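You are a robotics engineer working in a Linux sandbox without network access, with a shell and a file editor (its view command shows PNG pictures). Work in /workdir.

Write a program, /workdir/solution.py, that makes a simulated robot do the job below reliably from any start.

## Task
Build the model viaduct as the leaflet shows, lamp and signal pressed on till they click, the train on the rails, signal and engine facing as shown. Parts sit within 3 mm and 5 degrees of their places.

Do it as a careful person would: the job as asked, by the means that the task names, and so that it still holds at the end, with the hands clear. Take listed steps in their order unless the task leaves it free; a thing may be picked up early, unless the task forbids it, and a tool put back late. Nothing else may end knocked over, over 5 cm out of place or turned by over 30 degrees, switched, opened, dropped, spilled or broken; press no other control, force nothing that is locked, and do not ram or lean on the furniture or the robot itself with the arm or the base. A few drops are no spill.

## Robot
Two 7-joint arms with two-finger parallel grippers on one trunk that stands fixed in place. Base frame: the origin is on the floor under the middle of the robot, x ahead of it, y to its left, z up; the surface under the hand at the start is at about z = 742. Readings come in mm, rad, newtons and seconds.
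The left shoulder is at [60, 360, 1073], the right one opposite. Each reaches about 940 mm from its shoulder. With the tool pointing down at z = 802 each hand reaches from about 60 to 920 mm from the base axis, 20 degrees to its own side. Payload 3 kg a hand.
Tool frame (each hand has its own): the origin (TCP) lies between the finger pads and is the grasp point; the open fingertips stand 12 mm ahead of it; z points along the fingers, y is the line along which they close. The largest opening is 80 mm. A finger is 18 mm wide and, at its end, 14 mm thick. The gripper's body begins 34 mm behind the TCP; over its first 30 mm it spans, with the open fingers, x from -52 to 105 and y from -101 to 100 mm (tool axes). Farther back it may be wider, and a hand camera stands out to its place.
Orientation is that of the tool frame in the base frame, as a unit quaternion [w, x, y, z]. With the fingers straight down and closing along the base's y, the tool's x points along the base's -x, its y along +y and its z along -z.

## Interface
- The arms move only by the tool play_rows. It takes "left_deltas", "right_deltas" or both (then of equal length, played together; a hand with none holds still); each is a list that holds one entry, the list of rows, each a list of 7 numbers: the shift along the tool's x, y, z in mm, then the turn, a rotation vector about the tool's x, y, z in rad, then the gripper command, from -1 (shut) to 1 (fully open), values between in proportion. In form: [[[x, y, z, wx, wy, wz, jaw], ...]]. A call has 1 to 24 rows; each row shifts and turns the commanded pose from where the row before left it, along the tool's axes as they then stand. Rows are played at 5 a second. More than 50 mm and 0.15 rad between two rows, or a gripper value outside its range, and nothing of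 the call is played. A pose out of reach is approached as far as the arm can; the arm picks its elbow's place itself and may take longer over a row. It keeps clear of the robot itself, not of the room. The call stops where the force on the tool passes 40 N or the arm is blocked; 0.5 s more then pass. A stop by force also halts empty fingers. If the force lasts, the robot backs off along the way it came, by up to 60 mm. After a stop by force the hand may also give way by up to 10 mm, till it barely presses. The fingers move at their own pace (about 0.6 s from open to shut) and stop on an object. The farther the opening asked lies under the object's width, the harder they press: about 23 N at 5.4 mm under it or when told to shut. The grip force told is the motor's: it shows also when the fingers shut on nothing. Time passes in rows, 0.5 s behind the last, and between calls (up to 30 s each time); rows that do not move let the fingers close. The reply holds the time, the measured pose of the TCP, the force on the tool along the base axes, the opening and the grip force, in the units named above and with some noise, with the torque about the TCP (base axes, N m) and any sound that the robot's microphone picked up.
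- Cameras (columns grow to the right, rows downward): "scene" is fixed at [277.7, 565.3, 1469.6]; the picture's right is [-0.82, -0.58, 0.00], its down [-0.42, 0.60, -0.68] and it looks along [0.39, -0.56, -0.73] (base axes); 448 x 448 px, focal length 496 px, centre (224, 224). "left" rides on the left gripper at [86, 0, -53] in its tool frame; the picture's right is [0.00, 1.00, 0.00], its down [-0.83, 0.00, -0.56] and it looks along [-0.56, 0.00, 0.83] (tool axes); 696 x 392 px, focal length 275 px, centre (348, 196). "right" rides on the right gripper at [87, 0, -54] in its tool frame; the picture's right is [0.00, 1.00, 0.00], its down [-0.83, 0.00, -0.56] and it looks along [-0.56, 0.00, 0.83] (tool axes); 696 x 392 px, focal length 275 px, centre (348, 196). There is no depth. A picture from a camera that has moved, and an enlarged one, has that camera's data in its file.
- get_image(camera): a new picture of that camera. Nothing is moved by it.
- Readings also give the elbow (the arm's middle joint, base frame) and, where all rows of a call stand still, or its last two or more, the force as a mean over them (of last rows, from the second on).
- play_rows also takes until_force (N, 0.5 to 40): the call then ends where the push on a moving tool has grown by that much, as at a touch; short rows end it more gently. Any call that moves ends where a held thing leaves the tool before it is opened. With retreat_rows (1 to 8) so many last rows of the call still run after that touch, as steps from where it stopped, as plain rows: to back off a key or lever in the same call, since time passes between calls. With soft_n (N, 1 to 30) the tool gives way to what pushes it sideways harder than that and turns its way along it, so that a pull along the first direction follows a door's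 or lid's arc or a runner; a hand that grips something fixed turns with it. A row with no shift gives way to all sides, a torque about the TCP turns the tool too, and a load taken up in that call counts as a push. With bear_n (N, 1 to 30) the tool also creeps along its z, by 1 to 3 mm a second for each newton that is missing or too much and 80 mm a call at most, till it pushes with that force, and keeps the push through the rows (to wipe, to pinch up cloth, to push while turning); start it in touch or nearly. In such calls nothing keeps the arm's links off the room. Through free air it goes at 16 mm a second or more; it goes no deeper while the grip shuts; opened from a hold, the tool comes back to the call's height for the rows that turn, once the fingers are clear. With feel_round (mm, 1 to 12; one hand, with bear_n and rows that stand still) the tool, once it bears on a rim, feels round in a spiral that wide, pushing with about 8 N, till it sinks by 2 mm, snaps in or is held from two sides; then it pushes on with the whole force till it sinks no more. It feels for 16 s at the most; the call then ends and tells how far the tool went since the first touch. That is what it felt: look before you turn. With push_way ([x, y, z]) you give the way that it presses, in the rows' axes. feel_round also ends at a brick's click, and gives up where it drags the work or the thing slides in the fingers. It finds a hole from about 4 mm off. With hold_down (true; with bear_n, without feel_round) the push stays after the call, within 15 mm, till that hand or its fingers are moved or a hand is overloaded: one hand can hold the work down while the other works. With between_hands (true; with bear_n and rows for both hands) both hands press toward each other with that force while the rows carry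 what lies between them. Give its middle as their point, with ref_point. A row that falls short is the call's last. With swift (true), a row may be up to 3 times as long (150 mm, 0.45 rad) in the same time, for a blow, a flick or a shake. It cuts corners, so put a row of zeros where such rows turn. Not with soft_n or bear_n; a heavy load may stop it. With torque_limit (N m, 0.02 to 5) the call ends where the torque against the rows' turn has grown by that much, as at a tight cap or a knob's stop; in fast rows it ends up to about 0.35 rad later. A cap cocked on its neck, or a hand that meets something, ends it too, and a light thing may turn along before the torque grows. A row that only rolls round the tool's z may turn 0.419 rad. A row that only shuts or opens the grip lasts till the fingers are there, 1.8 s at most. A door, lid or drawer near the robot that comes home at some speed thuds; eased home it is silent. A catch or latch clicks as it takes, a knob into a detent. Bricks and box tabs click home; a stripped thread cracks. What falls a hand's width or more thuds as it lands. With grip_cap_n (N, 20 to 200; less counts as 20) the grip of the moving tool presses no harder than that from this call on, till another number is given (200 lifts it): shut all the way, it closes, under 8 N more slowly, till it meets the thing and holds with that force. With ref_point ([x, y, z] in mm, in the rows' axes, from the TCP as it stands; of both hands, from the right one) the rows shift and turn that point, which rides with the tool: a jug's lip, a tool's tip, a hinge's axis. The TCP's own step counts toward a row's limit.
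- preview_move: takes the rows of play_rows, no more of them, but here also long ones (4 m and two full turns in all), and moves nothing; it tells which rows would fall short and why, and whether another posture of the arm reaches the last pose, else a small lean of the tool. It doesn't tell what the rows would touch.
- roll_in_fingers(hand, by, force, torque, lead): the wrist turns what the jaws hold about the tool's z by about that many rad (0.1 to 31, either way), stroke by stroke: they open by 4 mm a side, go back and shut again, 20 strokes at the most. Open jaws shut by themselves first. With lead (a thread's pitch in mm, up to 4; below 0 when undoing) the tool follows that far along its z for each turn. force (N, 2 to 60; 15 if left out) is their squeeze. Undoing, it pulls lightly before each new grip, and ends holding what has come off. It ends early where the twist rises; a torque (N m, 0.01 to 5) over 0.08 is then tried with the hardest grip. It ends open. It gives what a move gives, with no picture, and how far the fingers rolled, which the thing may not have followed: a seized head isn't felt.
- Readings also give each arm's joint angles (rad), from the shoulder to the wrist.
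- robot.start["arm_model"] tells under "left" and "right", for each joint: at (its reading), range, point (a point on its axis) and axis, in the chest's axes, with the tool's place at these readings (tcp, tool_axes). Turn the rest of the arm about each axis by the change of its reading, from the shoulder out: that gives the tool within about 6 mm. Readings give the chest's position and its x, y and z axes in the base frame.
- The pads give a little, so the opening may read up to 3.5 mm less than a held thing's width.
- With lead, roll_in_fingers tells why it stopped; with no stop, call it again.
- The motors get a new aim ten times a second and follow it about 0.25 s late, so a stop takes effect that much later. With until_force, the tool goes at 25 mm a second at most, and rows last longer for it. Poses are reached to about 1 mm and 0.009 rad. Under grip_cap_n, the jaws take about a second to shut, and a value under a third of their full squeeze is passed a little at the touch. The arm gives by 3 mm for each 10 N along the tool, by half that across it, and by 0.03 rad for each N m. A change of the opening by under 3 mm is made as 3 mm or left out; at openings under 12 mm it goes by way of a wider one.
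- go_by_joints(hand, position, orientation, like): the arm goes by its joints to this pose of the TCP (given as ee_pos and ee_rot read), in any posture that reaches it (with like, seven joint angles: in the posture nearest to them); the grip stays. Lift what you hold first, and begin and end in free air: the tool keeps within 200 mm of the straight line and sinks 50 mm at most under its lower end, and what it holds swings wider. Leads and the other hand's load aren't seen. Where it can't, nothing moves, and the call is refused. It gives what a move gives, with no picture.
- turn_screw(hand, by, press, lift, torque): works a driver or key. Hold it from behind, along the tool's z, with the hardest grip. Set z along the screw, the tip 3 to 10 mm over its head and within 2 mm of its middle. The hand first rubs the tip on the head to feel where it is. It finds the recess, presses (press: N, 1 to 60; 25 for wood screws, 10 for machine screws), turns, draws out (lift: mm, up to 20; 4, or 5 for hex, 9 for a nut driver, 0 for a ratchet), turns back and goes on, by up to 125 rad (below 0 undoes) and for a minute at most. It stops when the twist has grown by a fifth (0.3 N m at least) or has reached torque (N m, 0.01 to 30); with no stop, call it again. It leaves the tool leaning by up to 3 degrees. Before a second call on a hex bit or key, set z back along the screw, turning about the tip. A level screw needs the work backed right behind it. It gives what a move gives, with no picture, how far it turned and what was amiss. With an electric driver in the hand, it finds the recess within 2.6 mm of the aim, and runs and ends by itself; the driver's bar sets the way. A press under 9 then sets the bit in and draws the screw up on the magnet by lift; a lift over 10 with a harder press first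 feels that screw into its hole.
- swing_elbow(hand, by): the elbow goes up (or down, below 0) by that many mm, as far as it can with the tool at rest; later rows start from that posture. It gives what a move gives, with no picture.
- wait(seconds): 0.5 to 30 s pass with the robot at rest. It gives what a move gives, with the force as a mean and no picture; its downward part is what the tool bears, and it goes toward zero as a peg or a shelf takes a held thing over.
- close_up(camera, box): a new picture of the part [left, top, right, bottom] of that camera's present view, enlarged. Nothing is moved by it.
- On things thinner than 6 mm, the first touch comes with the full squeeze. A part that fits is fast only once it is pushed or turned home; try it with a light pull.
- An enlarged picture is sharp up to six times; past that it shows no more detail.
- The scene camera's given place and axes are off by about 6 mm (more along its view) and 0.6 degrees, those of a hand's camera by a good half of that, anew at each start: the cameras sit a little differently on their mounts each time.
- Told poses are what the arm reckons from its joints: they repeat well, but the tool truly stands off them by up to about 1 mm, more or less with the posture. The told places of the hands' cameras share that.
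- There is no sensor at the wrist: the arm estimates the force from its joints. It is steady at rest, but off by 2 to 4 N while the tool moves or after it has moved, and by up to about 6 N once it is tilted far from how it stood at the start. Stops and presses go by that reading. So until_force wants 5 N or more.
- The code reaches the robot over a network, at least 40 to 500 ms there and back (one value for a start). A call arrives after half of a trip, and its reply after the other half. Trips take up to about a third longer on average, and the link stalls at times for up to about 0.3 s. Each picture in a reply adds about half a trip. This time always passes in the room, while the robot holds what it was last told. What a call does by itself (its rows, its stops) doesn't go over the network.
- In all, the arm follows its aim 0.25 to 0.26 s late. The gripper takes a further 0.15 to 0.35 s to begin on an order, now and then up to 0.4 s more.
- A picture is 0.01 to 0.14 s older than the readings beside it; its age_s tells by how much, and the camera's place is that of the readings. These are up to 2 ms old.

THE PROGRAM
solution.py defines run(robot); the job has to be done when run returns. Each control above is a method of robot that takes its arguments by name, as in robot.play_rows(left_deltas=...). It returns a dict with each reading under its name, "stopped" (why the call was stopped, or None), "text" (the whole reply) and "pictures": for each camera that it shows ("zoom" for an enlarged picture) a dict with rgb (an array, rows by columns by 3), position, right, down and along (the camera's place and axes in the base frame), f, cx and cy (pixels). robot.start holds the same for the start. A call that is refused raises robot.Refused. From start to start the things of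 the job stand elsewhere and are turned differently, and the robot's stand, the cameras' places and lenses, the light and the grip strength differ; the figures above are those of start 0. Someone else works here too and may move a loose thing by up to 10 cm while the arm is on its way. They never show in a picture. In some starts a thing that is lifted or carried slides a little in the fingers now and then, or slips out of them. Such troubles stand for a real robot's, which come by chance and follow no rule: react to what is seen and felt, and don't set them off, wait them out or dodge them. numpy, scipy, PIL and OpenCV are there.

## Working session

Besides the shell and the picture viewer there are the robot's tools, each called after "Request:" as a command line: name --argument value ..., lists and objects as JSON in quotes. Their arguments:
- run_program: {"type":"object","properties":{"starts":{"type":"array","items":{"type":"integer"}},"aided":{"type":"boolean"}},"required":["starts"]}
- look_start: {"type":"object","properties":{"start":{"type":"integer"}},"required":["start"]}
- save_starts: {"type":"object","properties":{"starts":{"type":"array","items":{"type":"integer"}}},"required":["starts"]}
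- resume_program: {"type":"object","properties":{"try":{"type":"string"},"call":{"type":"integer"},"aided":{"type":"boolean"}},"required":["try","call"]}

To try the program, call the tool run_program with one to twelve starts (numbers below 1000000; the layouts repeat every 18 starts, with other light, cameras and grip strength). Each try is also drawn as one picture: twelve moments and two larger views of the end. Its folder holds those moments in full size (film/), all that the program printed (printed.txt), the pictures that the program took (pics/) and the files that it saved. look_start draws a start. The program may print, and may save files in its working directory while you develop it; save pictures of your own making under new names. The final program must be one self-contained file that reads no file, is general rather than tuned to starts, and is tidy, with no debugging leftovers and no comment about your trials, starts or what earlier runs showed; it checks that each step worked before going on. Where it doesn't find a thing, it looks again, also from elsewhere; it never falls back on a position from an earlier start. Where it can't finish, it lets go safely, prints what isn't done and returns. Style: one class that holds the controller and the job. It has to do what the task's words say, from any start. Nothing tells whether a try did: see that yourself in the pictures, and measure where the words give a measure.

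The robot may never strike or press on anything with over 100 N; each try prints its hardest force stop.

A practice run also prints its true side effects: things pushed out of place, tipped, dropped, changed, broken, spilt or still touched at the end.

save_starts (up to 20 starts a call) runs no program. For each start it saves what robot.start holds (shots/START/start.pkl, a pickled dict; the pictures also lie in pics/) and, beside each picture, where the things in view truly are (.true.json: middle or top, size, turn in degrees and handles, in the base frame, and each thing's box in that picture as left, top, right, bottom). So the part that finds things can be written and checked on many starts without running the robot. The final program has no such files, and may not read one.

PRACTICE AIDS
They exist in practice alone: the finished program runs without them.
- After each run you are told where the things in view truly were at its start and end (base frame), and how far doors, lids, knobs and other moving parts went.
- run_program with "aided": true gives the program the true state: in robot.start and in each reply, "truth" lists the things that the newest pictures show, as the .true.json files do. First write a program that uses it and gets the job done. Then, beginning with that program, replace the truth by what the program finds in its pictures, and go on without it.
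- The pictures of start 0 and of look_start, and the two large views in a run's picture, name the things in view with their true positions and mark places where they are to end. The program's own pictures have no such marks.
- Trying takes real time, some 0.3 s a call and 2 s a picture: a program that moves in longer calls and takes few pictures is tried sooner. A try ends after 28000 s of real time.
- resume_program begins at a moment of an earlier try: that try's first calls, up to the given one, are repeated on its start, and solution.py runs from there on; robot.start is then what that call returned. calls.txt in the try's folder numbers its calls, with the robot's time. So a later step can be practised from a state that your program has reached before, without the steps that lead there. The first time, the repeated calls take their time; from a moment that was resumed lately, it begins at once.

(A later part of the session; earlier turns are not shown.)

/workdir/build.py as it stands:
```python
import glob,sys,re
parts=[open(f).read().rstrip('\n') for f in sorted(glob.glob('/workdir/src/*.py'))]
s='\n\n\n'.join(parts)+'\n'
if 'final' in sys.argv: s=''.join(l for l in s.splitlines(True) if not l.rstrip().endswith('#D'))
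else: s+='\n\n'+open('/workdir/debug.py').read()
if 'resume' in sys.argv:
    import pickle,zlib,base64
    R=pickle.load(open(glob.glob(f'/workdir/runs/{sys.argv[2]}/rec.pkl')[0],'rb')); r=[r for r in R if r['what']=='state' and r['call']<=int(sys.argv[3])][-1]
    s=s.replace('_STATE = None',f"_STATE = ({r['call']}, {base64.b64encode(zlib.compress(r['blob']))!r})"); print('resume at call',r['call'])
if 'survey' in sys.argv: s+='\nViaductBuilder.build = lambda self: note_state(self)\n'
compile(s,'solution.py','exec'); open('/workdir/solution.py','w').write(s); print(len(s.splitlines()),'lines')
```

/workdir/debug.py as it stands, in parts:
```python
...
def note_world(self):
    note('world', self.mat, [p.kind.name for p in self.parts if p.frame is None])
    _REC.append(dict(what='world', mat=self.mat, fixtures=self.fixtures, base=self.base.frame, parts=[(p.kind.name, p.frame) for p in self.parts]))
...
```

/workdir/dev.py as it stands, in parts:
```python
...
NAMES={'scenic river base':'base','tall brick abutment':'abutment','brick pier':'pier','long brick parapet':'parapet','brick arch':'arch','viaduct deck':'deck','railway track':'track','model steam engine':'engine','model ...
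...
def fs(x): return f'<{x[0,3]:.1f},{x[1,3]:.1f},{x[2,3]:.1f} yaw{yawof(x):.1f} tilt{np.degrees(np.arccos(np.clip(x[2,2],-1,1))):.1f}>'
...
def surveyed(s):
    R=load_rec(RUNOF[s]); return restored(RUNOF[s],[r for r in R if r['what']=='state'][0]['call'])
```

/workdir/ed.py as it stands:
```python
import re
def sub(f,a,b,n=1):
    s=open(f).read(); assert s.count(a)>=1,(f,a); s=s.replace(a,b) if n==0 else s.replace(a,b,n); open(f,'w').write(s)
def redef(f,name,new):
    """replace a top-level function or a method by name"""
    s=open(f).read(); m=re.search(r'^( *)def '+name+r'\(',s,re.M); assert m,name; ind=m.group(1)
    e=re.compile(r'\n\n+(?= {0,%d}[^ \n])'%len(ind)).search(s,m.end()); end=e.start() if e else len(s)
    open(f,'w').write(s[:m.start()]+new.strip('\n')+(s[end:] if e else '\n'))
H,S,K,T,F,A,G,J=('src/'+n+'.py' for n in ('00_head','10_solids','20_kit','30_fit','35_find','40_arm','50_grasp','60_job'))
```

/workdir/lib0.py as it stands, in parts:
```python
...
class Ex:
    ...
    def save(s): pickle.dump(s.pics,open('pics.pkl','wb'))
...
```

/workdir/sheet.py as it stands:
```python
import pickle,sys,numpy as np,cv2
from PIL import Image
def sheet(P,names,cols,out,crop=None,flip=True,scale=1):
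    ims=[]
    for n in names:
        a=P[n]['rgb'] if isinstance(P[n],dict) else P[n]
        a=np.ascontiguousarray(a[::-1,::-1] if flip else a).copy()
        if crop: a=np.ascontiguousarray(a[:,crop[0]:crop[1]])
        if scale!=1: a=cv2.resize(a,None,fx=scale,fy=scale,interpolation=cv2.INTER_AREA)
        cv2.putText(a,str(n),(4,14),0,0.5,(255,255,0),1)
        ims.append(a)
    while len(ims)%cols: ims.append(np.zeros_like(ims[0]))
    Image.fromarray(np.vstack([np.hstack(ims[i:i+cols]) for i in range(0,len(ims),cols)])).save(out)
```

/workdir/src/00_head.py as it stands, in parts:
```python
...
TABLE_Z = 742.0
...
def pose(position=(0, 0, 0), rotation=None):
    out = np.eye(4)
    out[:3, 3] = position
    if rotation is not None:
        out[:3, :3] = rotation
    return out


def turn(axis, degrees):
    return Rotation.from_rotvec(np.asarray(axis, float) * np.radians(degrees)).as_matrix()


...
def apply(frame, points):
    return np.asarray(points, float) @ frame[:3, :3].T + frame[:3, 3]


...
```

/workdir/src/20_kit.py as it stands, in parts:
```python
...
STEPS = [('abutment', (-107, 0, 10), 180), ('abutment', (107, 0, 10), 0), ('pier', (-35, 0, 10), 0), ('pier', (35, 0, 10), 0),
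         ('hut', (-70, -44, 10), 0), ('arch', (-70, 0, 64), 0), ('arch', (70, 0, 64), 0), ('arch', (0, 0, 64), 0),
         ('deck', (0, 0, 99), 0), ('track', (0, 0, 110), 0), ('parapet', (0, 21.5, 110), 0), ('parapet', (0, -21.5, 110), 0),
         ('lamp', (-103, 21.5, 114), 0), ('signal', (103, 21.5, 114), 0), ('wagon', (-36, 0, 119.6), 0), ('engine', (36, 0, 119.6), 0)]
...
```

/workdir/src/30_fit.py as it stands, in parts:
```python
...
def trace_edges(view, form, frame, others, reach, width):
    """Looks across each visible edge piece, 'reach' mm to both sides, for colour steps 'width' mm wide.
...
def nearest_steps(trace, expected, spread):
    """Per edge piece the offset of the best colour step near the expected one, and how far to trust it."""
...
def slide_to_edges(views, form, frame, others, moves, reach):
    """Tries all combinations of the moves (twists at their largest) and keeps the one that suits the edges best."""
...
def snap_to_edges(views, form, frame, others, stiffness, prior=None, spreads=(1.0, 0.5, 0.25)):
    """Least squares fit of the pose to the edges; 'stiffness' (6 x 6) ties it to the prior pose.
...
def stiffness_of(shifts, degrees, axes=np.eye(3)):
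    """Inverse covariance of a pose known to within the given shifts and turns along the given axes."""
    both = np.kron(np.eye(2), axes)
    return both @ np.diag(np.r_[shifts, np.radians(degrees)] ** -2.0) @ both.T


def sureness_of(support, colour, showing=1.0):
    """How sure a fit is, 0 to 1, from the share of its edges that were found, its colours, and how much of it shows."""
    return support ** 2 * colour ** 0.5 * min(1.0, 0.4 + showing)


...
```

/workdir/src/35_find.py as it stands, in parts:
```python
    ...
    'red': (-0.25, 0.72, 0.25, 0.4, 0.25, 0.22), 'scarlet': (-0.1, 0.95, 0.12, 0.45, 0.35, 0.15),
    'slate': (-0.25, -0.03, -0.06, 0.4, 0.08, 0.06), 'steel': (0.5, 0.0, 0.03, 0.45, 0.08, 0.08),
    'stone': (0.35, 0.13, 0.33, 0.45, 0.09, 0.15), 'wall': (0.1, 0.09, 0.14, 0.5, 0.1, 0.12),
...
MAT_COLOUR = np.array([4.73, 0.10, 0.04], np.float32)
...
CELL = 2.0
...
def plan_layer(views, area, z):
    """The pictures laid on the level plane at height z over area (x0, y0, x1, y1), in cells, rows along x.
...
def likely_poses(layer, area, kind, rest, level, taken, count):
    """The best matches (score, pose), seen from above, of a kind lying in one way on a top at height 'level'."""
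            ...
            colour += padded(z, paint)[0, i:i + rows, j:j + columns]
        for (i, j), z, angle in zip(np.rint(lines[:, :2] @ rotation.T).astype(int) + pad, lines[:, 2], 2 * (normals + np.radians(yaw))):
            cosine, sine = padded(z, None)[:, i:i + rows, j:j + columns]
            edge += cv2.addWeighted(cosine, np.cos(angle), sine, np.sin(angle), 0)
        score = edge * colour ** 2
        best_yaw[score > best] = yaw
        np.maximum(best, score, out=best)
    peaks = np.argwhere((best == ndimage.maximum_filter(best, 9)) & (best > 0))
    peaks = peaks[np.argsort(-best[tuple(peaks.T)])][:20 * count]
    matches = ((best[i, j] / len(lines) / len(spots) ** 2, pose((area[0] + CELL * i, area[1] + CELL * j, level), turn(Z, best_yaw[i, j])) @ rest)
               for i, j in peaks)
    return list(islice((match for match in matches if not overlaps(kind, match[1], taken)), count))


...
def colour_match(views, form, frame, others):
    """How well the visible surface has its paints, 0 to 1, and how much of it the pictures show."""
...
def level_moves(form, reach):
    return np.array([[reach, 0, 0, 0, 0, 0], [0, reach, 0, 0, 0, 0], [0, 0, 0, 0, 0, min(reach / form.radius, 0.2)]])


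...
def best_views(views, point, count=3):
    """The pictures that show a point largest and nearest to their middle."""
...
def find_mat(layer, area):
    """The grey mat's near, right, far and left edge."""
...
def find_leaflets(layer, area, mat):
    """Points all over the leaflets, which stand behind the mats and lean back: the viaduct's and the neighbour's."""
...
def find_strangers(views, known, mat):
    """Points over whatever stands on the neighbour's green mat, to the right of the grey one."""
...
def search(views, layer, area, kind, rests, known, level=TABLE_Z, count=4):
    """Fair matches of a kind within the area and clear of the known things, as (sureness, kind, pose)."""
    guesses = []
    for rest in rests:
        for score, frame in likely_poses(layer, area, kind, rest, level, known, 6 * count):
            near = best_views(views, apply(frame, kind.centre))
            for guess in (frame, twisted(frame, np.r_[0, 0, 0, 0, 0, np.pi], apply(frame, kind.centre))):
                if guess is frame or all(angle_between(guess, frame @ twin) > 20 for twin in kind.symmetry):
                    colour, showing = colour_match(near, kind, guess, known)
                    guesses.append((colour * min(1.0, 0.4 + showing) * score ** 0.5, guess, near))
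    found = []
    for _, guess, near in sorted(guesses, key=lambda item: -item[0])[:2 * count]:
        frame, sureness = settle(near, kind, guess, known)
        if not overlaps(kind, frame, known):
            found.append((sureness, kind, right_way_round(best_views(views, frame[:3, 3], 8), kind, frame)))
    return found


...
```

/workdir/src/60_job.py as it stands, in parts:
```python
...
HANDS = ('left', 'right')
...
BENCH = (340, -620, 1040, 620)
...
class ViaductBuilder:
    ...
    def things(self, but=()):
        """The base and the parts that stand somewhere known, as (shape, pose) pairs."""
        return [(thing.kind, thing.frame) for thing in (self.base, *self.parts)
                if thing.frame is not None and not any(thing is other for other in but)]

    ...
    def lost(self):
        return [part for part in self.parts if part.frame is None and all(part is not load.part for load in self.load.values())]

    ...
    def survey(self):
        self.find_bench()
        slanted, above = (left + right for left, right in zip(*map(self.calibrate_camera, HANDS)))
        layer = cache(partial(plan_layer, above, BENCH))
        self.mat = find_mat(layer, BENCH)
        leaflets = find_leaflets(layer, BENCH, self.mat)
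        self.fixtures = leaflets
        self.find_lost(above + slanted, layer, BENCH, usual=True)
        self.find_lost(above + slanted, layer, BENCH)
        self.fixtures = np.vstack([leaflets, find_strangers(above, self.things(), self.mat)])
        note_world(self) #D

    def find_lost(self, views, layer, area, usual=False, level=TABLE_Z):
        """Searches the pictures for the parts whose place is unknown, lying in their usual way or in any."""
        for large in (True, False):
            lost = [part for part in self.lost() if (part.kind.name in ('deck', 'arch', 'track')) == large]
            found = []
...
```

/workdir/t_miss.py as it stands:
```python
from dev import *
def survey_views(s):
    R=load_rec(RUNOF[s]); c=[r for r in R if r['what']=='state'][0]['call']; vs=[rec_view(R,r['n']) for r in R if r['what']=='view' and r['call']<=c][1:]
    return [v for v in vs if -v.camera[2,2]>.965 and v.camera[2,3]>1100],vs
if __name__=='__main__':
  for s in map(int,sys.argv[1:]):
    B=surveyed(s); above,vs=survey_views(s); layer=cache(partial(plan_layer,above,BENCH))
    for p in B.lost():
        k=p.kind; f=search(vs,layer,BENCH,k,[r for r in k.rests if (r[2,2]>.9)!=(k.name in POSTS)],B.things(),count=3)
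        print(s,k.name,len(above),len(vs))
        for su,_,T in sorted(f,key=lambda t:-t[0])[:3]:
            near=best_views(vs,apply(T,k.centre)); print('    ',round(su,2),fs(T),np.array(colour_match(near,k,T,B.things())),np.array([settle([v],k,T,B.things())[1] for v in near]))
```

```bash
cd /workdir; python build.py; ls shots/1 shots/1/pics runs/018_start6 | head -40; python - <<'E'
import json
d=json.load(open('/workdir/shots/1/pics/000_scene.true.json')) if __import__('os').path.exists('/workdir/shots/1/pics/000_scene.true.json') else None
print(str(d)[:1500])
E
```

```text
2007 lines
runs/018_start6:
calls.txt
film
film.png
log.txt
pics
printed.txt
rec.pkl
solution.py

shots/1:
pics
start.pkl

shots/1/pics:
000_left.json
000_left.png
000_left.true.json
000_right.json
000_right.png
000_right.true.json
000_scene.json
000_scene.png
000_scene.true.json
{'time_s': 0.0, 'things': [{'name': 'scenic river base', 'centre': [620.0, -82.0, 750.0], 'size': [270.0, 120.0, 16.0], 'yaw': -86.0, 'tilt': 0, 'foot_top_z': [742.0, 758.0], 'box': [152, 186, 241, 285]}, {'name': 'tall brick abutment', 'centre': [733.0, 180.0, 789.0], 'size': [30.0, 44.0, 94.0], 'yaw': -156.0, 'tilt': 0, 'foot_top_z': [742.0, 836.0], 'box': [82, 273, 106, 317]}, {'name': 'brick pier', 'centre': [729.0, 275.0, 771.0], 'size': [28.0, 44.0, 59.0], 'yaw': 61.0, 'tilt': 0, 'foot_top_z': [742.0, 801.0], 'box': [52, 321, 83, 361]}, {'name': 'long brick parapet', 'centre': [565.0, -341.0, 751.0], 'size': [170.0, 8.0, 18.0], 'yaw': -89.0, 'tilt': 0, 'foot_top_z': [742.0, 760.0], 'box': [246, 148, 268, 192]}, {'name': 'tall brick abutment', 'centre': [659.0, 207.0, 789.0], 'size': [30.0, 44.0, 94.0], 'yaw': -148.0, 'tilt': 0, 'foot_top_z': [742.0, 836.0], 'box': [110, 295, 132, 341]}, {'name': 'brick pier', 'centre':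 [624.0, 104.0, 771.0], 'size': [28.0, 44.0, 59.0], 'yaw': 24.0, 'tilt': 0, 'foot_top_z': [742.0, 801.0], 'box': [154, 269, 170, 304]}, {'name': 'long brick parapet', 'centre': [629.0, -335.0, 751.0], 'size': [170.0, 8.0, 18.0], 'yaw': -85.0, 'tilt': 0, 'foot_top_z': [742.0, 760.0], 'box': [223, 177, 230, 188]}, {'name': 'brick arch', 'centre': [473.0, 259.0, 761.0], 'size': [69.0, 36.0, 40.0], 'yaw': -29.0, 'tilt': 2, 'foot_top_z': [740.0, 782.0], 'box': [183, 359, 225, 411]}, {'name': 'brick arch', 'centre': [488.0, 166.0, 762.0], 'size': [69.0, 36.0, 40
```

```bash
cd /workdir; cat > t_surv.py <<'E'
from dev import *
import dev
from t_miss import survey_views
def truth_of(s):
    out=[]
    for c in ('scene','left','right'):
        for t in json.load(open(f'shots/{s}/pics/000_{c}.true.json'))['things']:
            if t['name'] in NAMES and not any(o['name']==t['name'] and np.allclose(o['centre'],t['centre'],atol=3) for o in out): out.append(t)
    return out
if __name__=='__main__':
  for s in map(int,sys.argv[1:]):
    B=surveyed(s); tr=truth_of(s)
    rel=[(NAMES[t['name']],np.array(t['centre'][:2])) for t in tr]
    P=np.array([c for n,c in rel if n!='base']); m=B.mat
    print(s,len(tr),m,'margins',P[:,0].min()-m[0],P[:,1].min()-m[1],m[2]-P[:,0].max(),m[3]-P[:,1].max(),[ (NAMES[t['name']],t['tilt']) for t in tr if t['tilt']>5], 'missing', Counter(n for n,_,_ in STEPS)-Counter(n for n,c in rel))
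E
export OMP_NUM_THREADS=1 OPENBLAS_NUM_THREADS=1; python t_surv.py $(seq 0 17)
```

```text
0 16 [ 469. -395.  799.  365.] margins -7.0 113.0 2.0 66.0 [('arch', 6), ('lamp', 94)] missing Counter({'signal': 1})
1 16 [ 469. -445.  799.  315.] margins -6.0 26.0 18.0 40.0 [('lamp', 94)] missing Counter({'signal': 1})
2 16 [ 567. -445.  897.  315.] margins -8.0 107.0 -10.0 40.0 [('lamp', 94)] missing Counter({'signal': 1})
3 16 [ 469. -395.  799.  365.] margins 3.0 23.0 39.0 29.0 [('lamp', 94)] missing Counter({'signal': 1})
4 16 [ 469. -295.  799.  465.] margins 2.0 1.0 26.0 8.0 [('lamp', 90)] missing Counter({'signal': 1})
5 16 [ 469. -395.  799.  365.] margins -11.0 35.0 12.0 55.0 [('lamp', 94)] missing Counter({'signal': 1})
6 16 [ 519. -445.  849.  315.] margins -7.0 56.0 39.0 20.0 [('lamp', 94)] missing Counter({'signal': 1})
7 16 [ 569. -343.  899.  417.] margins 8.0 15.0 56.0 14.0 [('lamp', 94)] missing Counter({'signal': 1})
8 16 [ 519. -447.  849.  313.] margins -3.0 41.0 -4.0 43.0 [('lamp', 94)] missing Counter({'signal': 1})
9 16 [ 567. -445.  897.  315.] margins -4.0 39.0 12.0 21.0 [('hut', 7), ('lamp', 94)] missing Counter({'signal': 1})
10 16 [ 569. -443.  899.  317.] margins -9.0 58.0 -14.0 22.0 [('lamp', 94)] missing Counter({'signal': 1})
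11 16 [ 519. -295.  849.  465.] margins -8.0 0.0 41.0 35.0 [('lamp', 94)] missing Counter({'signal': 1})
12 16 [ 567. -395.  897.  365.] margins -52.0 24.0 49.0 28.0 [('abutment', 90), ('lamp', 94)] missing Counter({'signal': 1})
13 16 [ 469. -345.  799.  415.] margins 46.0 30.0 -5.0 16.0 [('lamp', 94)] missing Counter({'signal': 1})
14 16 [ 569. -495.  899.  265.] margins 8.0 58.0 19.0 27.0 [('lamp', 94)] missing Counter({'signal': 1})
15 16 [ 519. -445.  849.  315.] margins -15.0 91.0 41.0 42.0 [('lamp', 94)] missing Counter({'signal': 1})
16 16 [ 469. -445.  799.  315.] margins 10.0 44.0 52.0 24.0 [('lamp', 94)] missing Counter({'signal': 1})
17 16 [ 471. -495.  801.  265.] margins 1.0 48.0 -8.0 49.0 [('pier', 6), ('lamp', 94)] missing Counter({'signal': 1})
```

```bash
cd /workdir; python - <<'E'
from ed import *
redef(F,'settle','''
def settle(views, kind, frame, others, reach=4.0, loose=1.0):
    """Fits a thing that rests on a top to the pictures; gives its pose and how sure that is, 0 to 1.

    'loose' scales how far its height and lean may give. In being sure, each picture is allowed a small error of its own.
    """
    start = slide_to_edges(views, kind, frame, others, level_moves(kind, reach), reach)
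    lean = loose * (1.5 if kind.radius < 70 else 0.6)
    stiffness = stiffness_of((4, 4, 0.7 * loose), (lean, lean, 5))
    frame, support, _ = snap_to_edges(views, kind, start, others, stiffness, spreads=(1.5, 0.8, 0.4))
    if len(views) < 2:
        return frame, sureness_of(support, *colour_match(views, kind, frame, others))
    verdicts = []
    for view in views:
        own, support, _ = snap_to_edges([view], kind, frame, others, stiffness_of((1, 1, 0.5), (0.5, 0.5, 1)), spreads=(0.8, 0.4))
        verdicts.append((support, *colour_match([view], kind, own, others)))
    supports, colours, showing = np.array(verdicts).T
    return frame, np.average(sureness_of(supports, colours, showing.max()), weights=showing ** 2 + 1e-6)
''')
E
cat >> t_surv.py <<'E'
E
cat > t_surv2.py <<'E'
from dev import *
from t_miss import survey_views
from t_surv import truth_of
for s in map(int,sys.argv[1:]):
    t0=time.time(); B=surveyed(s); tr=truth_of(s); above,vs=survey_views(s)
    old=[(p.kind.name,apply(p.frame,p.kind.centre)) for p in B.parts if p.frame is not None]
    for p in B.parts: p.frame=None
    log=[]
    def note(*a):
        if a[0]=='found': log.append(a[1:])
    import dev; dev.note=note
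    B.find_all(above,vs) if hasattr(B,'find_all') else 0
    out=[]
    for n,su,T in log:
        c=apply(T,B.kit[n].centre); d=[np.linalg.norm(np.array(t['centre'])-c) for t in tr if NAMES[t['name']]==n] or [np.linalg.norm(c-o) for m,o in old if m==n] or [-1]
        out.append(f'{n[:4]}{su:.2f}'+('' if 0<=min(d)<5 else f'!{min(d):.0f}{fs(T)}'))
    print(s,round(time.time()-t0),'LOST',[p.kind.name for p in B.lost()],' '.join(out),flush=True)
E
python - <<'E'
import os; os.chdir('/workdir')
from ed import *
sub(J,'''        slanted, above = (left + right for left, right in zip(*map(self.calibrate_camera, HANDS)))
        layer = cache(partial(plan_layer, above, BENCH))
        self.mat = find_mat(layer, BENCH)
        leaflets = find_leaflets(layer, BENCH, self.mat)
        self.fixtures = leaflets
        self.find_lost(above + slanted, layer, BENCH, usual=True)
        self.find_lost(above + slanted, layer, BENCH)
        self.fixtures = np.vstack([leaflets, find_strangers(above, self.things(), self.mat)])
        note_world(self) #D
''','''        slanted, above = (left + right for left, right in zip(*map(self.calibrate_camera, HANDS)))
        self.find_all(above, above + slanted)
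        note_world(self) #D

    def find_all(self, above, views):
        layer = cache(partial(plan_layer, above, BENCH))
        self.mat = find_mat(layer, BENCH)
        leaflets = find_leaflets(layer, BENCH, self.mat)
        area = self.mat + (-110, -50, 50, 50)
        layer = cache(partial(plan_layer, above, area))
        self.find_lost(views, layer, area, usual=True)
        self.find_lost(views, layer, area)
        self.fixtures = np.vstack([leaflets, find_strangers(above, self.things(), self.mat)])
''')
E
export OMP_NUM_THREADS=1 OPENBLAS_NUM_THREADS=1; python t_surv2.py 1 6 11 > o1.txt 2>&1 & python t_surv2.py 7 14 15 > o2.txt 2>&1; wait; cat o1.txt o2.txt
```

```text
1 21 LOST [] deck0.85 trac0.74 arch0.67 arch0.57 arch0.56 para0.79 para0.74 lamp0.74 pier0.69 pier0.67 hut0.66 sign0.63 engi0.56 abut0.48 abut0.45 wago0.44
6 22 LOST ['hut'] trac0.92 deck0.89 arch0.79 arch0.75 arch0.59 para0.87 lamp0.78 pier0.76 pier0.71 para0.70 sign0.66 wago0.61 engi0.58 abut0.55 abut0.51
11 22 LOST [] trac0.88 deck0.85 arch0.77 arch0.65 arch0.57 para0.87 lamp0.73 pier0.73 para0.70 pier0.66 abut0.65 wago0.65 hut0.64 engi0.60 sign0.49!-1<654.3,-100.3,749.9 yaw59.6 tilt95.8> abut0.42
7 22 LOST [] trac0.86 deck0.86 arch0.74 arch0.72 arch0.69 para0.98 para0.86 lamp0.85 pier0.77 abut0.73 pier0.73 engi0.58 abut0.56 hut0.55 wago0.50 sign0.49
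14 24 LOST ['hut'] deck0.85 trac0.80 arch0.78 arch0.77 arch0.69 para0.91 pier0.85 lamp0.85 para0.84 pier0.80 sign0.75 abut0.66 engi0.57 abut0.57 wago0.52
15 21 LOST [] deck0.86 trac0.79 arch0.66 arch0.64 arch0.58 para0.87 para0.83 lamp0.80 hut0.74 pier0.73 pier0.72 abut0.69 sign0.68!-1<700.1,-230.3,749.6 yaw112.5 tilt95.4> abut0.64 wago0.62 engi0.61
```

```bash
cd /workdir; cat > t_hut.py <<'E'
from dev import *
from t_miss import survey_views
from t_surv import truth_of
for s in map(int,sys.argv[1:]):
    B=surveyed(s); tr=truth_of(s); above,vs=survey_views(s); k=B.kit['hut']
    for p in B.parts:
        if p.kind is k: p.frame=None
    t=[t for t in tr if NAMES[t['name']]=='hut'][0]
    area=B.mat+(-110,-50,50,50); layer=cache(partial(plan_layer,above,area))
    L=likely_poses(layer,area,k,k.rests[0],TABLE_Z,B.things(),40)
    r=[i for i,(sc,T) in enumerate(L) if np.linalg.norm(T[:2,3]-t['centre'][:2])<6]
    T=pose((*t['centre'][:2],TABLE_Z),turn(Z,t['yaw'])); near=best_views(vs,apply(T,k.centre))
    c,e,n=layer(768); ij=((np.array(t['centre'][:2])-area[:2])/CELL).round().astype(int)
    print(s,t['centre'],t['yaw'],'rank',r,[round(float(L[i][0]),3) for i in r],[fs(L[i][1]) for i in r],'top',[(round(float(a),3),*b[:2,3].round()) for a,b in L[:3]],'col',c[ij[0]-2:ij[0]+3,ij[1]-2:ij[1]+3].mean((0,1)),'sure',settle(near,k,T,B.things())[1],np.array(colour_match(near,k,T,B.things())))
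E
export OMP_NUM_THREADS=1 OPENBLAS_NUM_THREADS=1; python t_hut.py 0 1 2 3 4 5 6 7 8 > o1.txt 2>&1 & python t_hut.py 9 10 11 12 13 14 15 16 17 > o2.txt 2>&1; wait; cat o1.txt o2.txt
```

```text
0 [585.0, 182.0, 757.0] 4.0 rank [2] [0.101] ['<587.0,183.0,742.0 yaw180.0 tilt0.0>'] top [(0.112, 781.0, -367.0), (0.106, 781.0, -303.0), (0.101, 587.0, 183.0)] col [-0.22 -0.02 -0.05] sure 0.5876984853261656 [0.86 1.  ]
1 [734.0, 35.0, 757.0] -25.0 rank [2] [0.11] ['<735.0,35.0,742.0 yaw153.0 tilt0.0>'] top [(0.224, 537.0, -319.0), (0.129, 597.0, -317.0), (0.11, 735.0, 35.0)] col [-0.19 -0.02 -0.04] sure 0.6647579609290184 [0.94 1.  ]
2 [677.0, 143.0, 757.0] -13.0 rank [1] [0.11] ['<677.0,143.0,742.0 yaw-9.0 tilt0.0>'] top [(0.128, 881.0, -207.0), (0.11, 677.0, 143.0), (0.1, 665.0, -405.0)] col [-0.16 -0.03 -0.05] sure 0.7198837162046203 [0.9 1. ]
3 [513.0, 95.0, 757.0] -22.0 rank [1] [0.117] ['<513.0,95.0,742.0 yaw-18.0 tilt0.0>'] top [(0.125, 777.0, -89.0), (0.117, 513.0, 95.0), (0.1, 785.0, -365.0)] col [-0.2  -0.01 -0.03] sure 0.6381914025439523 [0.84 1.  ]
4 [686.0, 287.0, 757.0] 19.0 rank [0] [0.152] ['<687.0,287.0,742.0 yaw-162.0 tilt0.0>'] top [(0.152, 687.0, 287.0), (0.112, 777.0, 21.0), (0.106, 779.0, -273.0)] col [-0.17 -0.02 -0.04] sure 0.7219491600993829 [0.83 1.  ]
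5 [563.0, 207.0, 757.0] -157.0 rank [1] [0.099] ['<563.0,207.0,742.0 yaw27.0 tilt0.0>'] top [(0.104, 785.0, -341.0), (0.099, 563.0, 207.0), (0.095, 779.0, -317.0)] col [-0.3  -0.01 -0.04] sure 0.6247669450313987 [0.86 1.  ]
6 [526.0, 261.0, 757.0] 153.0 rank [26] [0.049] ['<527.0,263.0,742.0 yaw153.0 tilt0.0>'] top [(0.117, 829.0, -367.0), (0.115, 577.0, -317.0), (0.114, 827.0, -245.0)] col [-0.43  0.04 -0.01] sure 0.492196272762572 [0.49 1.  ]
7 [839.0, -90.0, 757.0] -64.0 rank [1] [0.123] ['<839.0,-87.0,742.0 yaw-63.0 tilt0.0>'] top [(0.136, 881.0, -319.0), (0.123, 839.0, -87.0), (0.103, 737.0, -323.0)] col [-0.12 -0.04 -0.06] sure 0.559701323681618 [0.77 1.  ]
8 [635.0, 124.0, 757.0] 29.0 rank [1] [0.112] ['<635.0,123.0,742.0 yaw27.0 tilt0.0>'] top [(0.121, 831.0, -375.0), (0.112, 635.0, 123.0), (0.103, 771.0, -153.0)] col [-0.13 -0.03 -0.06] sure 0.5862365692373126 [0.88 1.  ]
9 [563.0, 105.0, 757.0] -111.0 rank [0] [0.177] ['<561.0,105.0,742.0 yaw72.0 tilt0.0>'] top [(0.177, 561.0, 105.0), (0.098, 877.0, -423.0), (0.088, 879.0, -141.0)] col [-0.19 -0.01 -0.03] sure 0.6103692275887216 [0.85 1.  ]
10 [659.0, 230.0, 757.0] 93.0 rank [3] [0.134] ['<659.0,231.0,742.0 yaw-90.0 tilt0.0>'] top [(0.19, 641.0, -327.0), (0.181, 643.0, -365.0), (0.161, 645.0, -401.0)] col [-0.2  -0.01 -0.03] sure 0.6213857147195321 [0.76 1.  ]
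11 [796.0, -52.0, 757.0] -126.0 rank [4] [0.096] ['<795.0,-51.0,742.0 yaw-126.0 tilt0.0>'] top [(0.139, 829.0, -125.0), (0.113, 833.0, -101.0), (0.101, 827.0, -61.0)] col [-0.18 -0.03 -0.06] sure 0.6374735702935788 [0.84 1.  ]
12 [815.0, 337.0, 757.0] 94.0 rank [14] [0.079] ['<815.0,337.0,742.0 yaw90.0 tilt0.0>'] top [(0.147, 651.0, -81.0), (0.117, 637.0, -271.0), (0.115, 635.0, -289.0)] col [-0.25  0.01 -0.  ] sure 0.6095258768690736 [0.74 1.  ]
13 [691.0, 296.0, 757.0] 103.0 rank [7] [0.081] ['<691.0,297.0,742.0 yaw99.0 tilt0.0>'] top [(0.153, 779.0, -317.0), (0.089, 777.0, -145.0), (0.088, 777.0, -127.0)] col [-0.16 -0.01 -0.04] sure 0.6899385336296271 [0.82 1.  ]
14 [790.0, 238.0, 757.0] -46.0 rank [25] [0.056] ['<791.0,239.0,742.0 yaw135.0 tilt0.0>'] top [(0.104, 641.0, -335.0), (0.101, 879.0, -81.0), (0.091, 879.0, -473.0)] col [-0.2  -0.   -0.01] sure 0.6004104701886043 [0.72 1.  ]
15 [795.0, -3.0, 757.0] 177.0 rank [4] [0.112] ['<795.0,-3.0,742.0 yaw180.0 tilt0.0>'] top [(0.122, 831.0, -377.0), (0.117, 593.0, -357.0), (0.115, 593.0, -329.0)] col [-0.19 -0.02 -0.04] sure 0.7416147185914891 [0.88 1.  ]
16 [745.0, 182.0, 757.0] -104.0 rank [2] [0.102] ['<745.0,183.0,742.0 yaw-99.0 tilt0.0>'] top [(0.157, 527.0, -301.0), (0.105, 779.0, -115.0), (0.102, 745.0, 183.0)] col [-0.28  0.   -0.03] sure 0.541038562464486 [0.82 1.  ]
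17 [581.0, 87.0, 757.0] -102.0 rank [1] [0.116] ['<581.0,87.0,742.0 yaw81.0 tilt0.0>'] top [(0.188, 531.0, -351.0), (0.116, 581.0, 87.0), (0.11, 781.0, -381.0)] col [-0.12 -0.02 -0.05] sure 0.5726377134277356 [0.82 1.  ]
```

```bash
cd /workdir; python - <<'E'
from ed import *
sub(F,"'slate': (-0.25, -0.03, -0.06, 0.4, 0.08, 0.06)","'slate': (-0.25, -0.01, -0.04, 0.4, 0.08, 0.06)")
sub(F,"level, known, 6 * count):","level, known, (18 if kind.radius < 40 else 8) * count):")
sub(F,"[:20 * count]","[:10 * count]")
E
export OMP_NUM_THREADS=1 OPENBLAS_NUM_THREADS=1; python t_surv2.py 0 1 2 3 4 5 6 7 8 > o1.txt 2>&1 & python t_surv2.py 9 10 11 12 13 14 15 16 17 > o2.txt 2>&1; wait; cat o1.txt o2.txt
```

```text
0 23 LOST [] deck0.90 trac0.85 arch0.84 arch0.83 arch0.79 para0.90 para0.82 pier0.81 sign0.79 abut0.77 pier0.75 lamp0.68 wago0.64 abut0.60 hut0.59 engi0.50
1 23 LOST [] deck0.85 trac0.74 arch0.67 arch0.57 arch0.56 para0.79 para0.74 lamp0.74 pier0.69 pier0.67 hut0.66 sign0.63 engi0.56 abut0.48 abut0.45 wago0.44
2 23 LOST [] deck0.86 trac0.79 arch0.69 arch0.69 arch0.58 para0.87 para0.82 abut0.78 pier0.73 sign0.72 hut0.72 abut0.64 lamp0.62 pier0.61 wago0.56 engi0.47
3 23 LOST [] deck0.93 trac0.90 arch0.68 arch0.68 arch0.67 lamp0.86 para0.86 para0.84 pier0.84 sign0.74 pier0.74 hut0.66 engi0.65 abut0.64 wago0.62 abut0.62
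4 23 LOST [] trac0.92 deck0.87 arch0.73 arch0.71 arch0.68 para0.94 para0.91 pier0.85 pier0.80 abut0.78 sign0.76 hut0.74 abut0.59 engi0.58 wago0.53 lamp0.44
5 25 LOST [] deck0.87 trac0.83 arch0.74 arch0.74 arch0.66 para0.96 para0.93 sign0.86 lamp0.85 pier0.80 abut0.72 pier0.71 wago0.65 hut0.63 abut0.56 engi0.52
6 23 LOST [] trac0.92 deck0.89 arch0.79 arch0.75 arch0.59 para0.87 lamp0.78 pier0.76 pier0.71 para0.70 sign0.66 wago0.61 engi0.58 abut0.55 hut0.53 abut0.51
7 24 LOST [] trac0.86 deck0.86 arch0.74 arch0.72 arch0.69 para0.98 para0.86 lamp0.85 pier0.77 abut0.73 pier0.73 engi0.58 abut0.56 hut0.54 wago0.50 sign0.49
8 24 LOST [] deck0.94 trac0.84 arch0.74 arch0.70 arch0.68 para0.95 para0.87 lamp0.74 pier0.72 pier0.72 sign0.69 hut0.59 abut0.58 abut0.58 engi0.56 wago0.41
9 23 LOST [] deck0.93 trac0.86 arch0.82 arch0.71 arch0.67 para0.95 para0.87 pier0.86 sign0.80 abut0.76 lamp0.73 pier0.73 abut0.67 hut0.62 wago0.59 engi0.58
10 23 LOST [] deck0.91 trac0.81 arch0.72 arch0.67 arch0.66 para0.86 para0.80 lamp0.80 abut0.76 pier0.71 sign0.70 pier0.69 wago0.66 hut0.62 engi0.61 abut0.41
11 23 LOST [] trac0.88 deck0.85 arch0.77 arch0.65 arch0.57 para0.87 lamp0.73 pier0.73 para0.70 pier0.66 abut0.65 wago0.65 hut0.64 engi0.60 sign0.49!-1<654.3,-100.3,749.9 yaw59.6 tilt95.8> abut0.42
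12 27 LOST [] deck0.89 trac0.82 arch0.72 arch0.68 arch0.62 para0.86 lamp0.81 para0.79 pier0.77 pier0.77 sign0.72 abut0.71 hut0.66 wago0.64 engi0.63 abut0.54
13 24 LOST [] deck0.82 trac0.79 arch0.77 arch0.74 arch0.73 para0.85 para0.85 abut0.83 pier0.81 lamp0.78 abut0.76 pier0.73 hut0.66 sign0.65 engi0.53 wago0.53
14 27 LOST [] deck0.85 trac0.80 arch0.78 arch0.77 arch0.69 para0.91 pier0.85 lamp0.85 para0.84 pier0.80 sign0.75 abut0.66 engi0.57 abut0.57 wago0.52 hut0.63
15 23 LOST [] deck0.86 trac0.79 arch0.66 arch0.64 arch0.58 para0.87 para0.83 lamp0.80 hut0.73 pier0.73 pier0.72 abut0.69 sign0.68!-1<700.1,-230.3,749.6 yaw112.5 tilt95.4> abut0.64 wago0.62 engi0.61
16 24 LOST [] deck0.88 trac0.86 arch0.74 arch0.72 arch0.67 para0.92 pier0.77 para0.76 abut0.75 sign0.72 lamp0.72 pier0.63 abut0.63 wago0.52 engi0.51 hut0.45
17 22 LOST [] trac0.89 deck0.87 arch0.79 arch0.68 arch0.62 para0.90 para0.83 lamp0.81 pier0.75 sign0.73 abut0.65 abut0.64 pier0.61 hut0.58 wago0.56 engi0.55
```

```bash
cd /workdir; cat > t_false.py <<'E'
from dev import *
from t_miss import survey_views
for s in map(int,sys.argv[1:]):
    B=surveyed(s); above,vs=survey_views(s)
    for p in B.parts: p.frame=None
    B.find_all(above,vs)
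    pickle.dump([(p.frame) for p in B.parts]+[B.fixtures,B.mat],open(f'v/world{s}.pkl','wb'))
    area=B.mat+(-110,-50,50,50); layer=cache(partial(plan_layer,above,area)); out=[]
    for k in B.kit.values():
        if k.name=='base': continue
        f=sorted(search(vs,layer,area,k,k.rests,B.things(),count=3),key=lambda t:-t[0])
        if f and f[0][0]>.15: out.append(f'{k.name[:4]}{f[0][0]:.2f}'+(fs(f[0][2]) if f[0][0]>.27 else ''))
    print(s,' '.join(out),flush=True)
E
export OMP_NUM_THREADS=1 OPENBLAS_NUM_THREADS=1; python t_false.py 0 1 2 3 4 5 6 7 8 > o1.txt 2>&1 & python t_false.py 9 10 11 12 13 14 15 16 17 > o2.txt 2>&1; wait; cat o1.txt o2.txt
```

```text
Still running in the background as job /tmp/bash_jobs.1000/6456c9c11ed5 (pid 3307).
```

```bash
sleep 200; cd /workdir; cat o1.txt o2.txt
```

```text
0 pier0.17 hut0.23 deck0.19 trac0.45<485.2,-30.4,753.4 yaw88.8 tilt180.0> para0.46<801.2,191.4,742.0 yaw-90.0 tilt1.4> sign0.21 wago0.43<808.9,343.8,742.1 yaw89.1 tilt1.2>
1 deck0.17 trac0.36<810.8,84.0,753.4 yaw-88.8 tilt179.9> para0.46<800.4,-350.9,742.0 yaw90.0 tilt1.9> sign0.15 wago0.21
2 deck0.19 trac0.54<897.2,121.1,754.3 yaw90.2 tilt91.9> para0.41<899.7,-399.0,742.0 yaw89.9 tilt1.5> sign0.25 wago0.32<908.6,232.4,742.0 yaw89.8 tilt2.3> engi0.18
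3 hut0.17 deck0.21 trac0.35<480.0,159.3,753.9 yaw-90.1 tilt179.9> para0.29<550.3,-54.1,740.9 yaw-89.1 tilt0.4> sign0.25 wago0.20 engi0.25
4 deck0.17 trac0.40<479.8,377.5,753.5 yaw90.0 tilt180.0> sign0.30<801.9,266.7,750.5 yaw96.1 tilt96.8> wago0.29<514.4,464.8,741.6 yaw0.2 tilt2.1> engi0.16
5 deck0.18 trac0.47<565.4,-26.7,754.4 yaw-89.9 tilt89.9> para0.33<800.6,-286.5,742.0 yaw89.9 tilt1.3> sign0.21
6 deck0.25 trac0.43<856.4,35.2,754.3 yaw-90.0 tilt180.0> sign0.28<845.6,92.2,750.4 yaw86.5 tilt96.6> wago0.21
7 deck0.21 trac0.54<580.6,-166.7,753.4 yaw-89.8 tilt180.0> para0.43<901.9,-295.0,742.0 yaw90.0 tilt1.2> lamp0.20 sign0.19 wago0.17 engi0.26
8 pier0.17 hut0.19 deck0.17 trac0.39<530.0,-194.3,753.4 yaw-90.0 tilt179.9> para0.63<850.8,42.5,743.7 yaw89.9 tilt1.2> sign0.23 wago0.25
9 deck0.18 trac0.48<820.2,-34.2,753.3 yaw-90.2 tilt179.9> para0.49<900.5,126.3,741.9 yaw-90.2 tilt1.7> sign0.33<912.0,111.7,750.4 yaw87.7 tilt96.7> wago0.23
10 pier0.27 hut0.21 deck0.20 trac0.30<579.9,80.7,753.5 yaw-90.0 tilt179.9> para0.44<901.8,-396.1,742.0 yaw90.1 tilt1.2> sign0.26 wago0.24 engi0.19
11 deck0.18 trac0.34<528.5,288.0,754.3 yaw90.0 tilt92.7> para0.43<850.2,-247.5,742.0 yaw90.0 tilt1.2> wago0.27
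12 deck0.21 trac0.50<579.6,-293.7,753.5 yaw-90.0 tilt180.0> sign0.21 wago0.15 engi0.19
13 pier0.19 deck0.18 trac0.30<479.9,135.9,753.4 yaw90.3 tilt180.0> sign0.21 wago0.24
14 hut0.17 trac0.45<649.8,3.6,753.1 yaw89.1 tilt179.7> para0.27 sign0.32<905.1,-341.6,750.4 yaw-90.3 tilt96.6> wago0.29<589.7,265.5,741.8 yaw-0.1 tilt1.3>
15 deck0.27 trac0.30<530.3,118.8,753.5 yaw-89.9 tilt179.9> sign0.18 wago0.25
16 pier0.16 hut0.15 deck0.17 trac0.55<479.6,-265.2,753.3 yaw-90.0 tilt179.9> para0.48<800.9,218.0,742.0 yaw89.9 tilt1.5> sign0.28<798.9,80.1,750.4 yaw-82.9 tilt96.7> wago0.24 engi0.15
17 pier0.22 hut0.16 deck0.17 trac0.41<481.3,-394.7,753.8 yaw-90.8 tilt179.8> para0.46<801.9,-410.8,742.0 yaw90.0 tilt1.7> sign0.20 wago0.47<809.5,230.5,742.0 yaw-90.1 tilt1.9> engi0.16
```

```bash
cd /workdir; ls v/world*.pkl | wc -l; cat > d13.py <<'E'
from dev import *
from t_miss import survey_views
ims=[]
for s in (10,17,8):
    B=surveyed(s); above,vs=survey_views(s); area=B.mat+(-110,-50,90,60)
    c,e,n=plan_layer(above,area,742.); b=c+MAT_COLOUR
    g=b[...,0]+(b[...,2]-b[...,1])/3; rgb=np.exp(np.dstack([g+b[...,1],g,g-b[...,2]]))-25
    im=(rgb.clip(0,255)*(n>0)[...,None]).astype(np.uint8)[::-1,::-1]; ims.append(cv2.resize(im,None,fx=2,fy=2))
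Image.fromarray(np.vstack(ims)).save('v/far.png')
E
OMP_NUM_THREADS=1 python d13.py
```

```text
18
```

View /workdir/v/far.png

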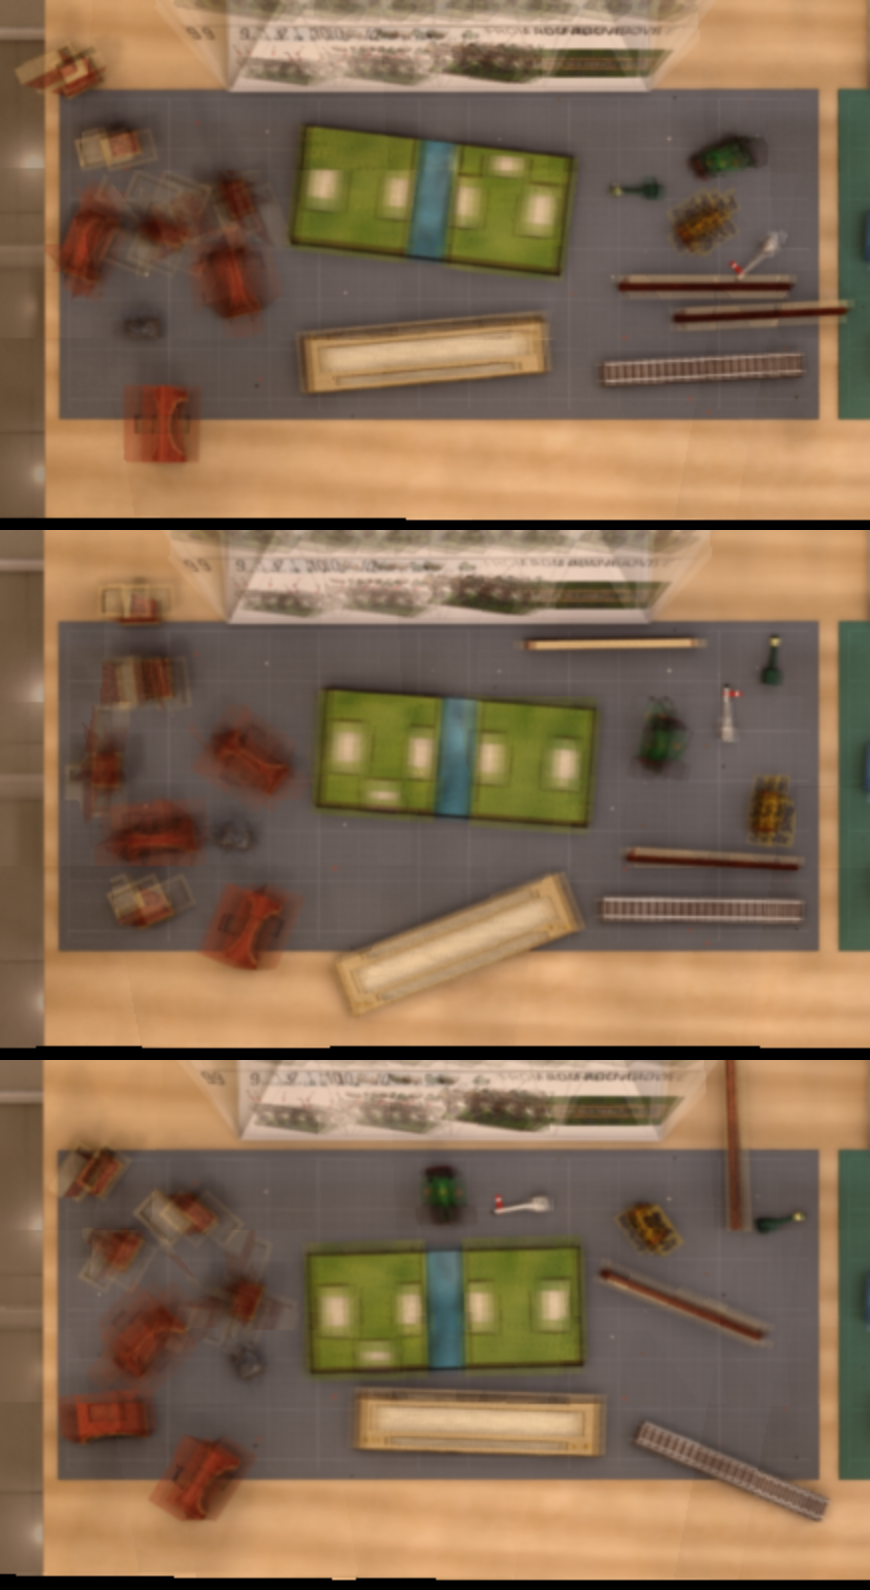

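```bash
cd /workdir; cat >> dev.py <<'E'
def world(s):
    B=surveyed(s); *fr,B.fixtures,B.mat=pickle.load(open(f'/workdir/v/world{s}.pkl','rb'))
    for p,f in zip(B.parts,fr): p.frame=f
    return B
E
cat > t_feat.py <<'E'
from dev import *
from t_miss import survey_views
def feats(views,kind,frame,others):
    out=[]
    for view in views:
        own,support,_=snap_to_edges([view],kind,frame,others,stiffness_of((1,1,.5),(.5,.5,1)),spreads=(.8,.4))
        col,show=colour_match([view],kind,own,others); t=trace_edges(view,kind,own,others,1.2,.24)
        if t is None: continue
        where,trust=nearest_steps(t,np.zeros(len(t.weight)),max(.4,1.2*t.step))
        out.append(dict(support=support,col=col,show=show,trust=trust,weight=t.weight,group=np.abs(kind.edges.half[t.index]).argmax(1),smax=t.strength.max(1)))
    return out
for s in map(int,sys.argv[1:]):
    B=world(s); above,vs=survey_views(s); D=[]
    for p in B.parts: D.append((s,p.kind.name,True,p.frame,feats(best_views(vs,apply(p.frame,p.kind.centre)),p.kind,p.frame,B.things([p]))))
    area=B.mat+(-110,-50,50,50); layer=cache(partial(plan_layer,above,area))
    for n in ('track','parapet','wagon','signal','engine','pier','hut'):
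        k=B.kit[n]
        for su,_,T in sorted(search(vs,layer,area,k,k.rests,B.things(),count=2),key=lambda t:-t[0])[:2]:
            if su>.2: D.append((s,n,False,T,feats(best_views(vs,apply(T,k.centre)),k,T,B.things())))
    pickle.dump(D,open(f'v/feat{s}.pkl','wb'))
E
export OMP_NUM_THREADS=1 OPENBLAS_NUM_THREADS=1; time (python t_feat.py 0 1 2 3 4 5 6 7 8 > o1.txt 2>&1 & python t_feat.py 9 10 11 12 13 14 15 16 17 > o2.txt 2>&1; wait); cat o1.txt o2.txt
cat > t_feat2.py <<'E'
import pickle,numpy as np
np.set_printoptions(precision=2,suppress=True,linewidth=170)
D=sum((pickle.load(open(f'v/feat{s}.pkl','rb')) for s in range(18)),[])
def sc(F,gain,pw,ce):
    v=[];w=[]
    for f in F:
        found=np.minimum(1,gain*f['trust']); g=f['group']; W=np.bincount(g,f['weight'],3); S=np.bincount(g,f['weight']*found,3)/(W+1e-9)
        sup=np.exp(np.average(np.log(S+.02),weights=W**pw)) if pw is not None else (S@W)/W.sum()
        v.append(sup**2*f['col']**ce); w.append(f['show']**2+1e-6)
    return np.average(v,weights=w)*min(1,.4+max(f['show'] for f in F))
for gain,pw,ce in ((2.5,None,.5),(2.5,.5,.5),(2.5,.3,.5),(1.6,None,.5),(1.6,.5,.5),(1.6,.3,.5),(2.5,.3,1)):
    print(gain,pw,ce)
    o=[]
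    for n in sorted({d[1] for d in D}):
        t=sorted(sc(d[4],gain,pw,ce) for d in D if d[1]==n and d[2]); f=sorted(sc(d[4],gain,pw,ce) for d in D if d[1]==n and not d[2] and d[4])
        o.append(f'{n[:4]} {t[0]:.2f}'+(f'/{f[-1]:.2f}' if f else ''))
    print('   ',' '.join(o))
E
python t_feat2.py
```

```text
2.5 None 0.5
    abut 0.42 arch 0.56 deck 0.65 engi 0.48/0.27 hut 0.54/0.23 lamp 0.62 para 0.70/0.63 pier 0.48/0.22 sign 0.59/0.34 trac 0.63/0.55 wago 0.41/0.47
2.5 0.5 0.5
    abut 0.44 arch 0.56 deck 0.68 engi 0.50/0.23 hut 0.57/0.23 lamp 0.67 para 0.65/0.42 pier 0.50/0.22 sign 0.60/0.21 trac 0.66/0.47 wago 0.42/0.37
2.5 0.3 0.5
    abut 0.44 arch 0.55 deck 0.68 engi 0.50/0.22 hut 0.57/0.23 lamp 0.67 para 0.61/0.38 pier 0.51/0.22 sign 0.59/0.19 trac 0.65/0.46 wago 0.42/0.35
1.6 None 0.5
    abut 0.32 arch 0.43 deck 0.57 engi 0.38/0.20 hut 0.43/0.16 lamp 0.51 para 0.65/0.54 pier 0.38/0.17 sign 0.50/0.27 trac 0.50/0.48 wago 0.34/0.43
1.6 0.5 0.5
    abut 0.33 arch 0.43 deck 0.60 engi 0.40/0.15 hut 0.45/0.16 lamp 0.54 para 0.59/0.38 pier 0.40/0.17 sign 0.52/0.16 trac 0.52/0.38 wago 0.34/0.32
1.6 0.3 0.5
    abut 0.34 arch 0.42 deck 0.60 engi 0.40/0.15 hut 0.44/0.15 lamp 0.54 para 0.56/0.34 pier 0.40/0.16 sign 0.51/0.15 trac 0.52/0.36 wago 0.33/0.29
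2.5 0.3 1
    abut 0.35 arch 0.50 deck 0.68 engi 0.45/0.18 hut 0.50/0.17 lamp 0.58 para 0.55/0.36 pier 0.45/0.20 sign 0.47/0.16 trac 0.61/0.43 wago 0.32/0.34
real	3m51.519s
user	7m36.715s
sys	0m1.406s
```

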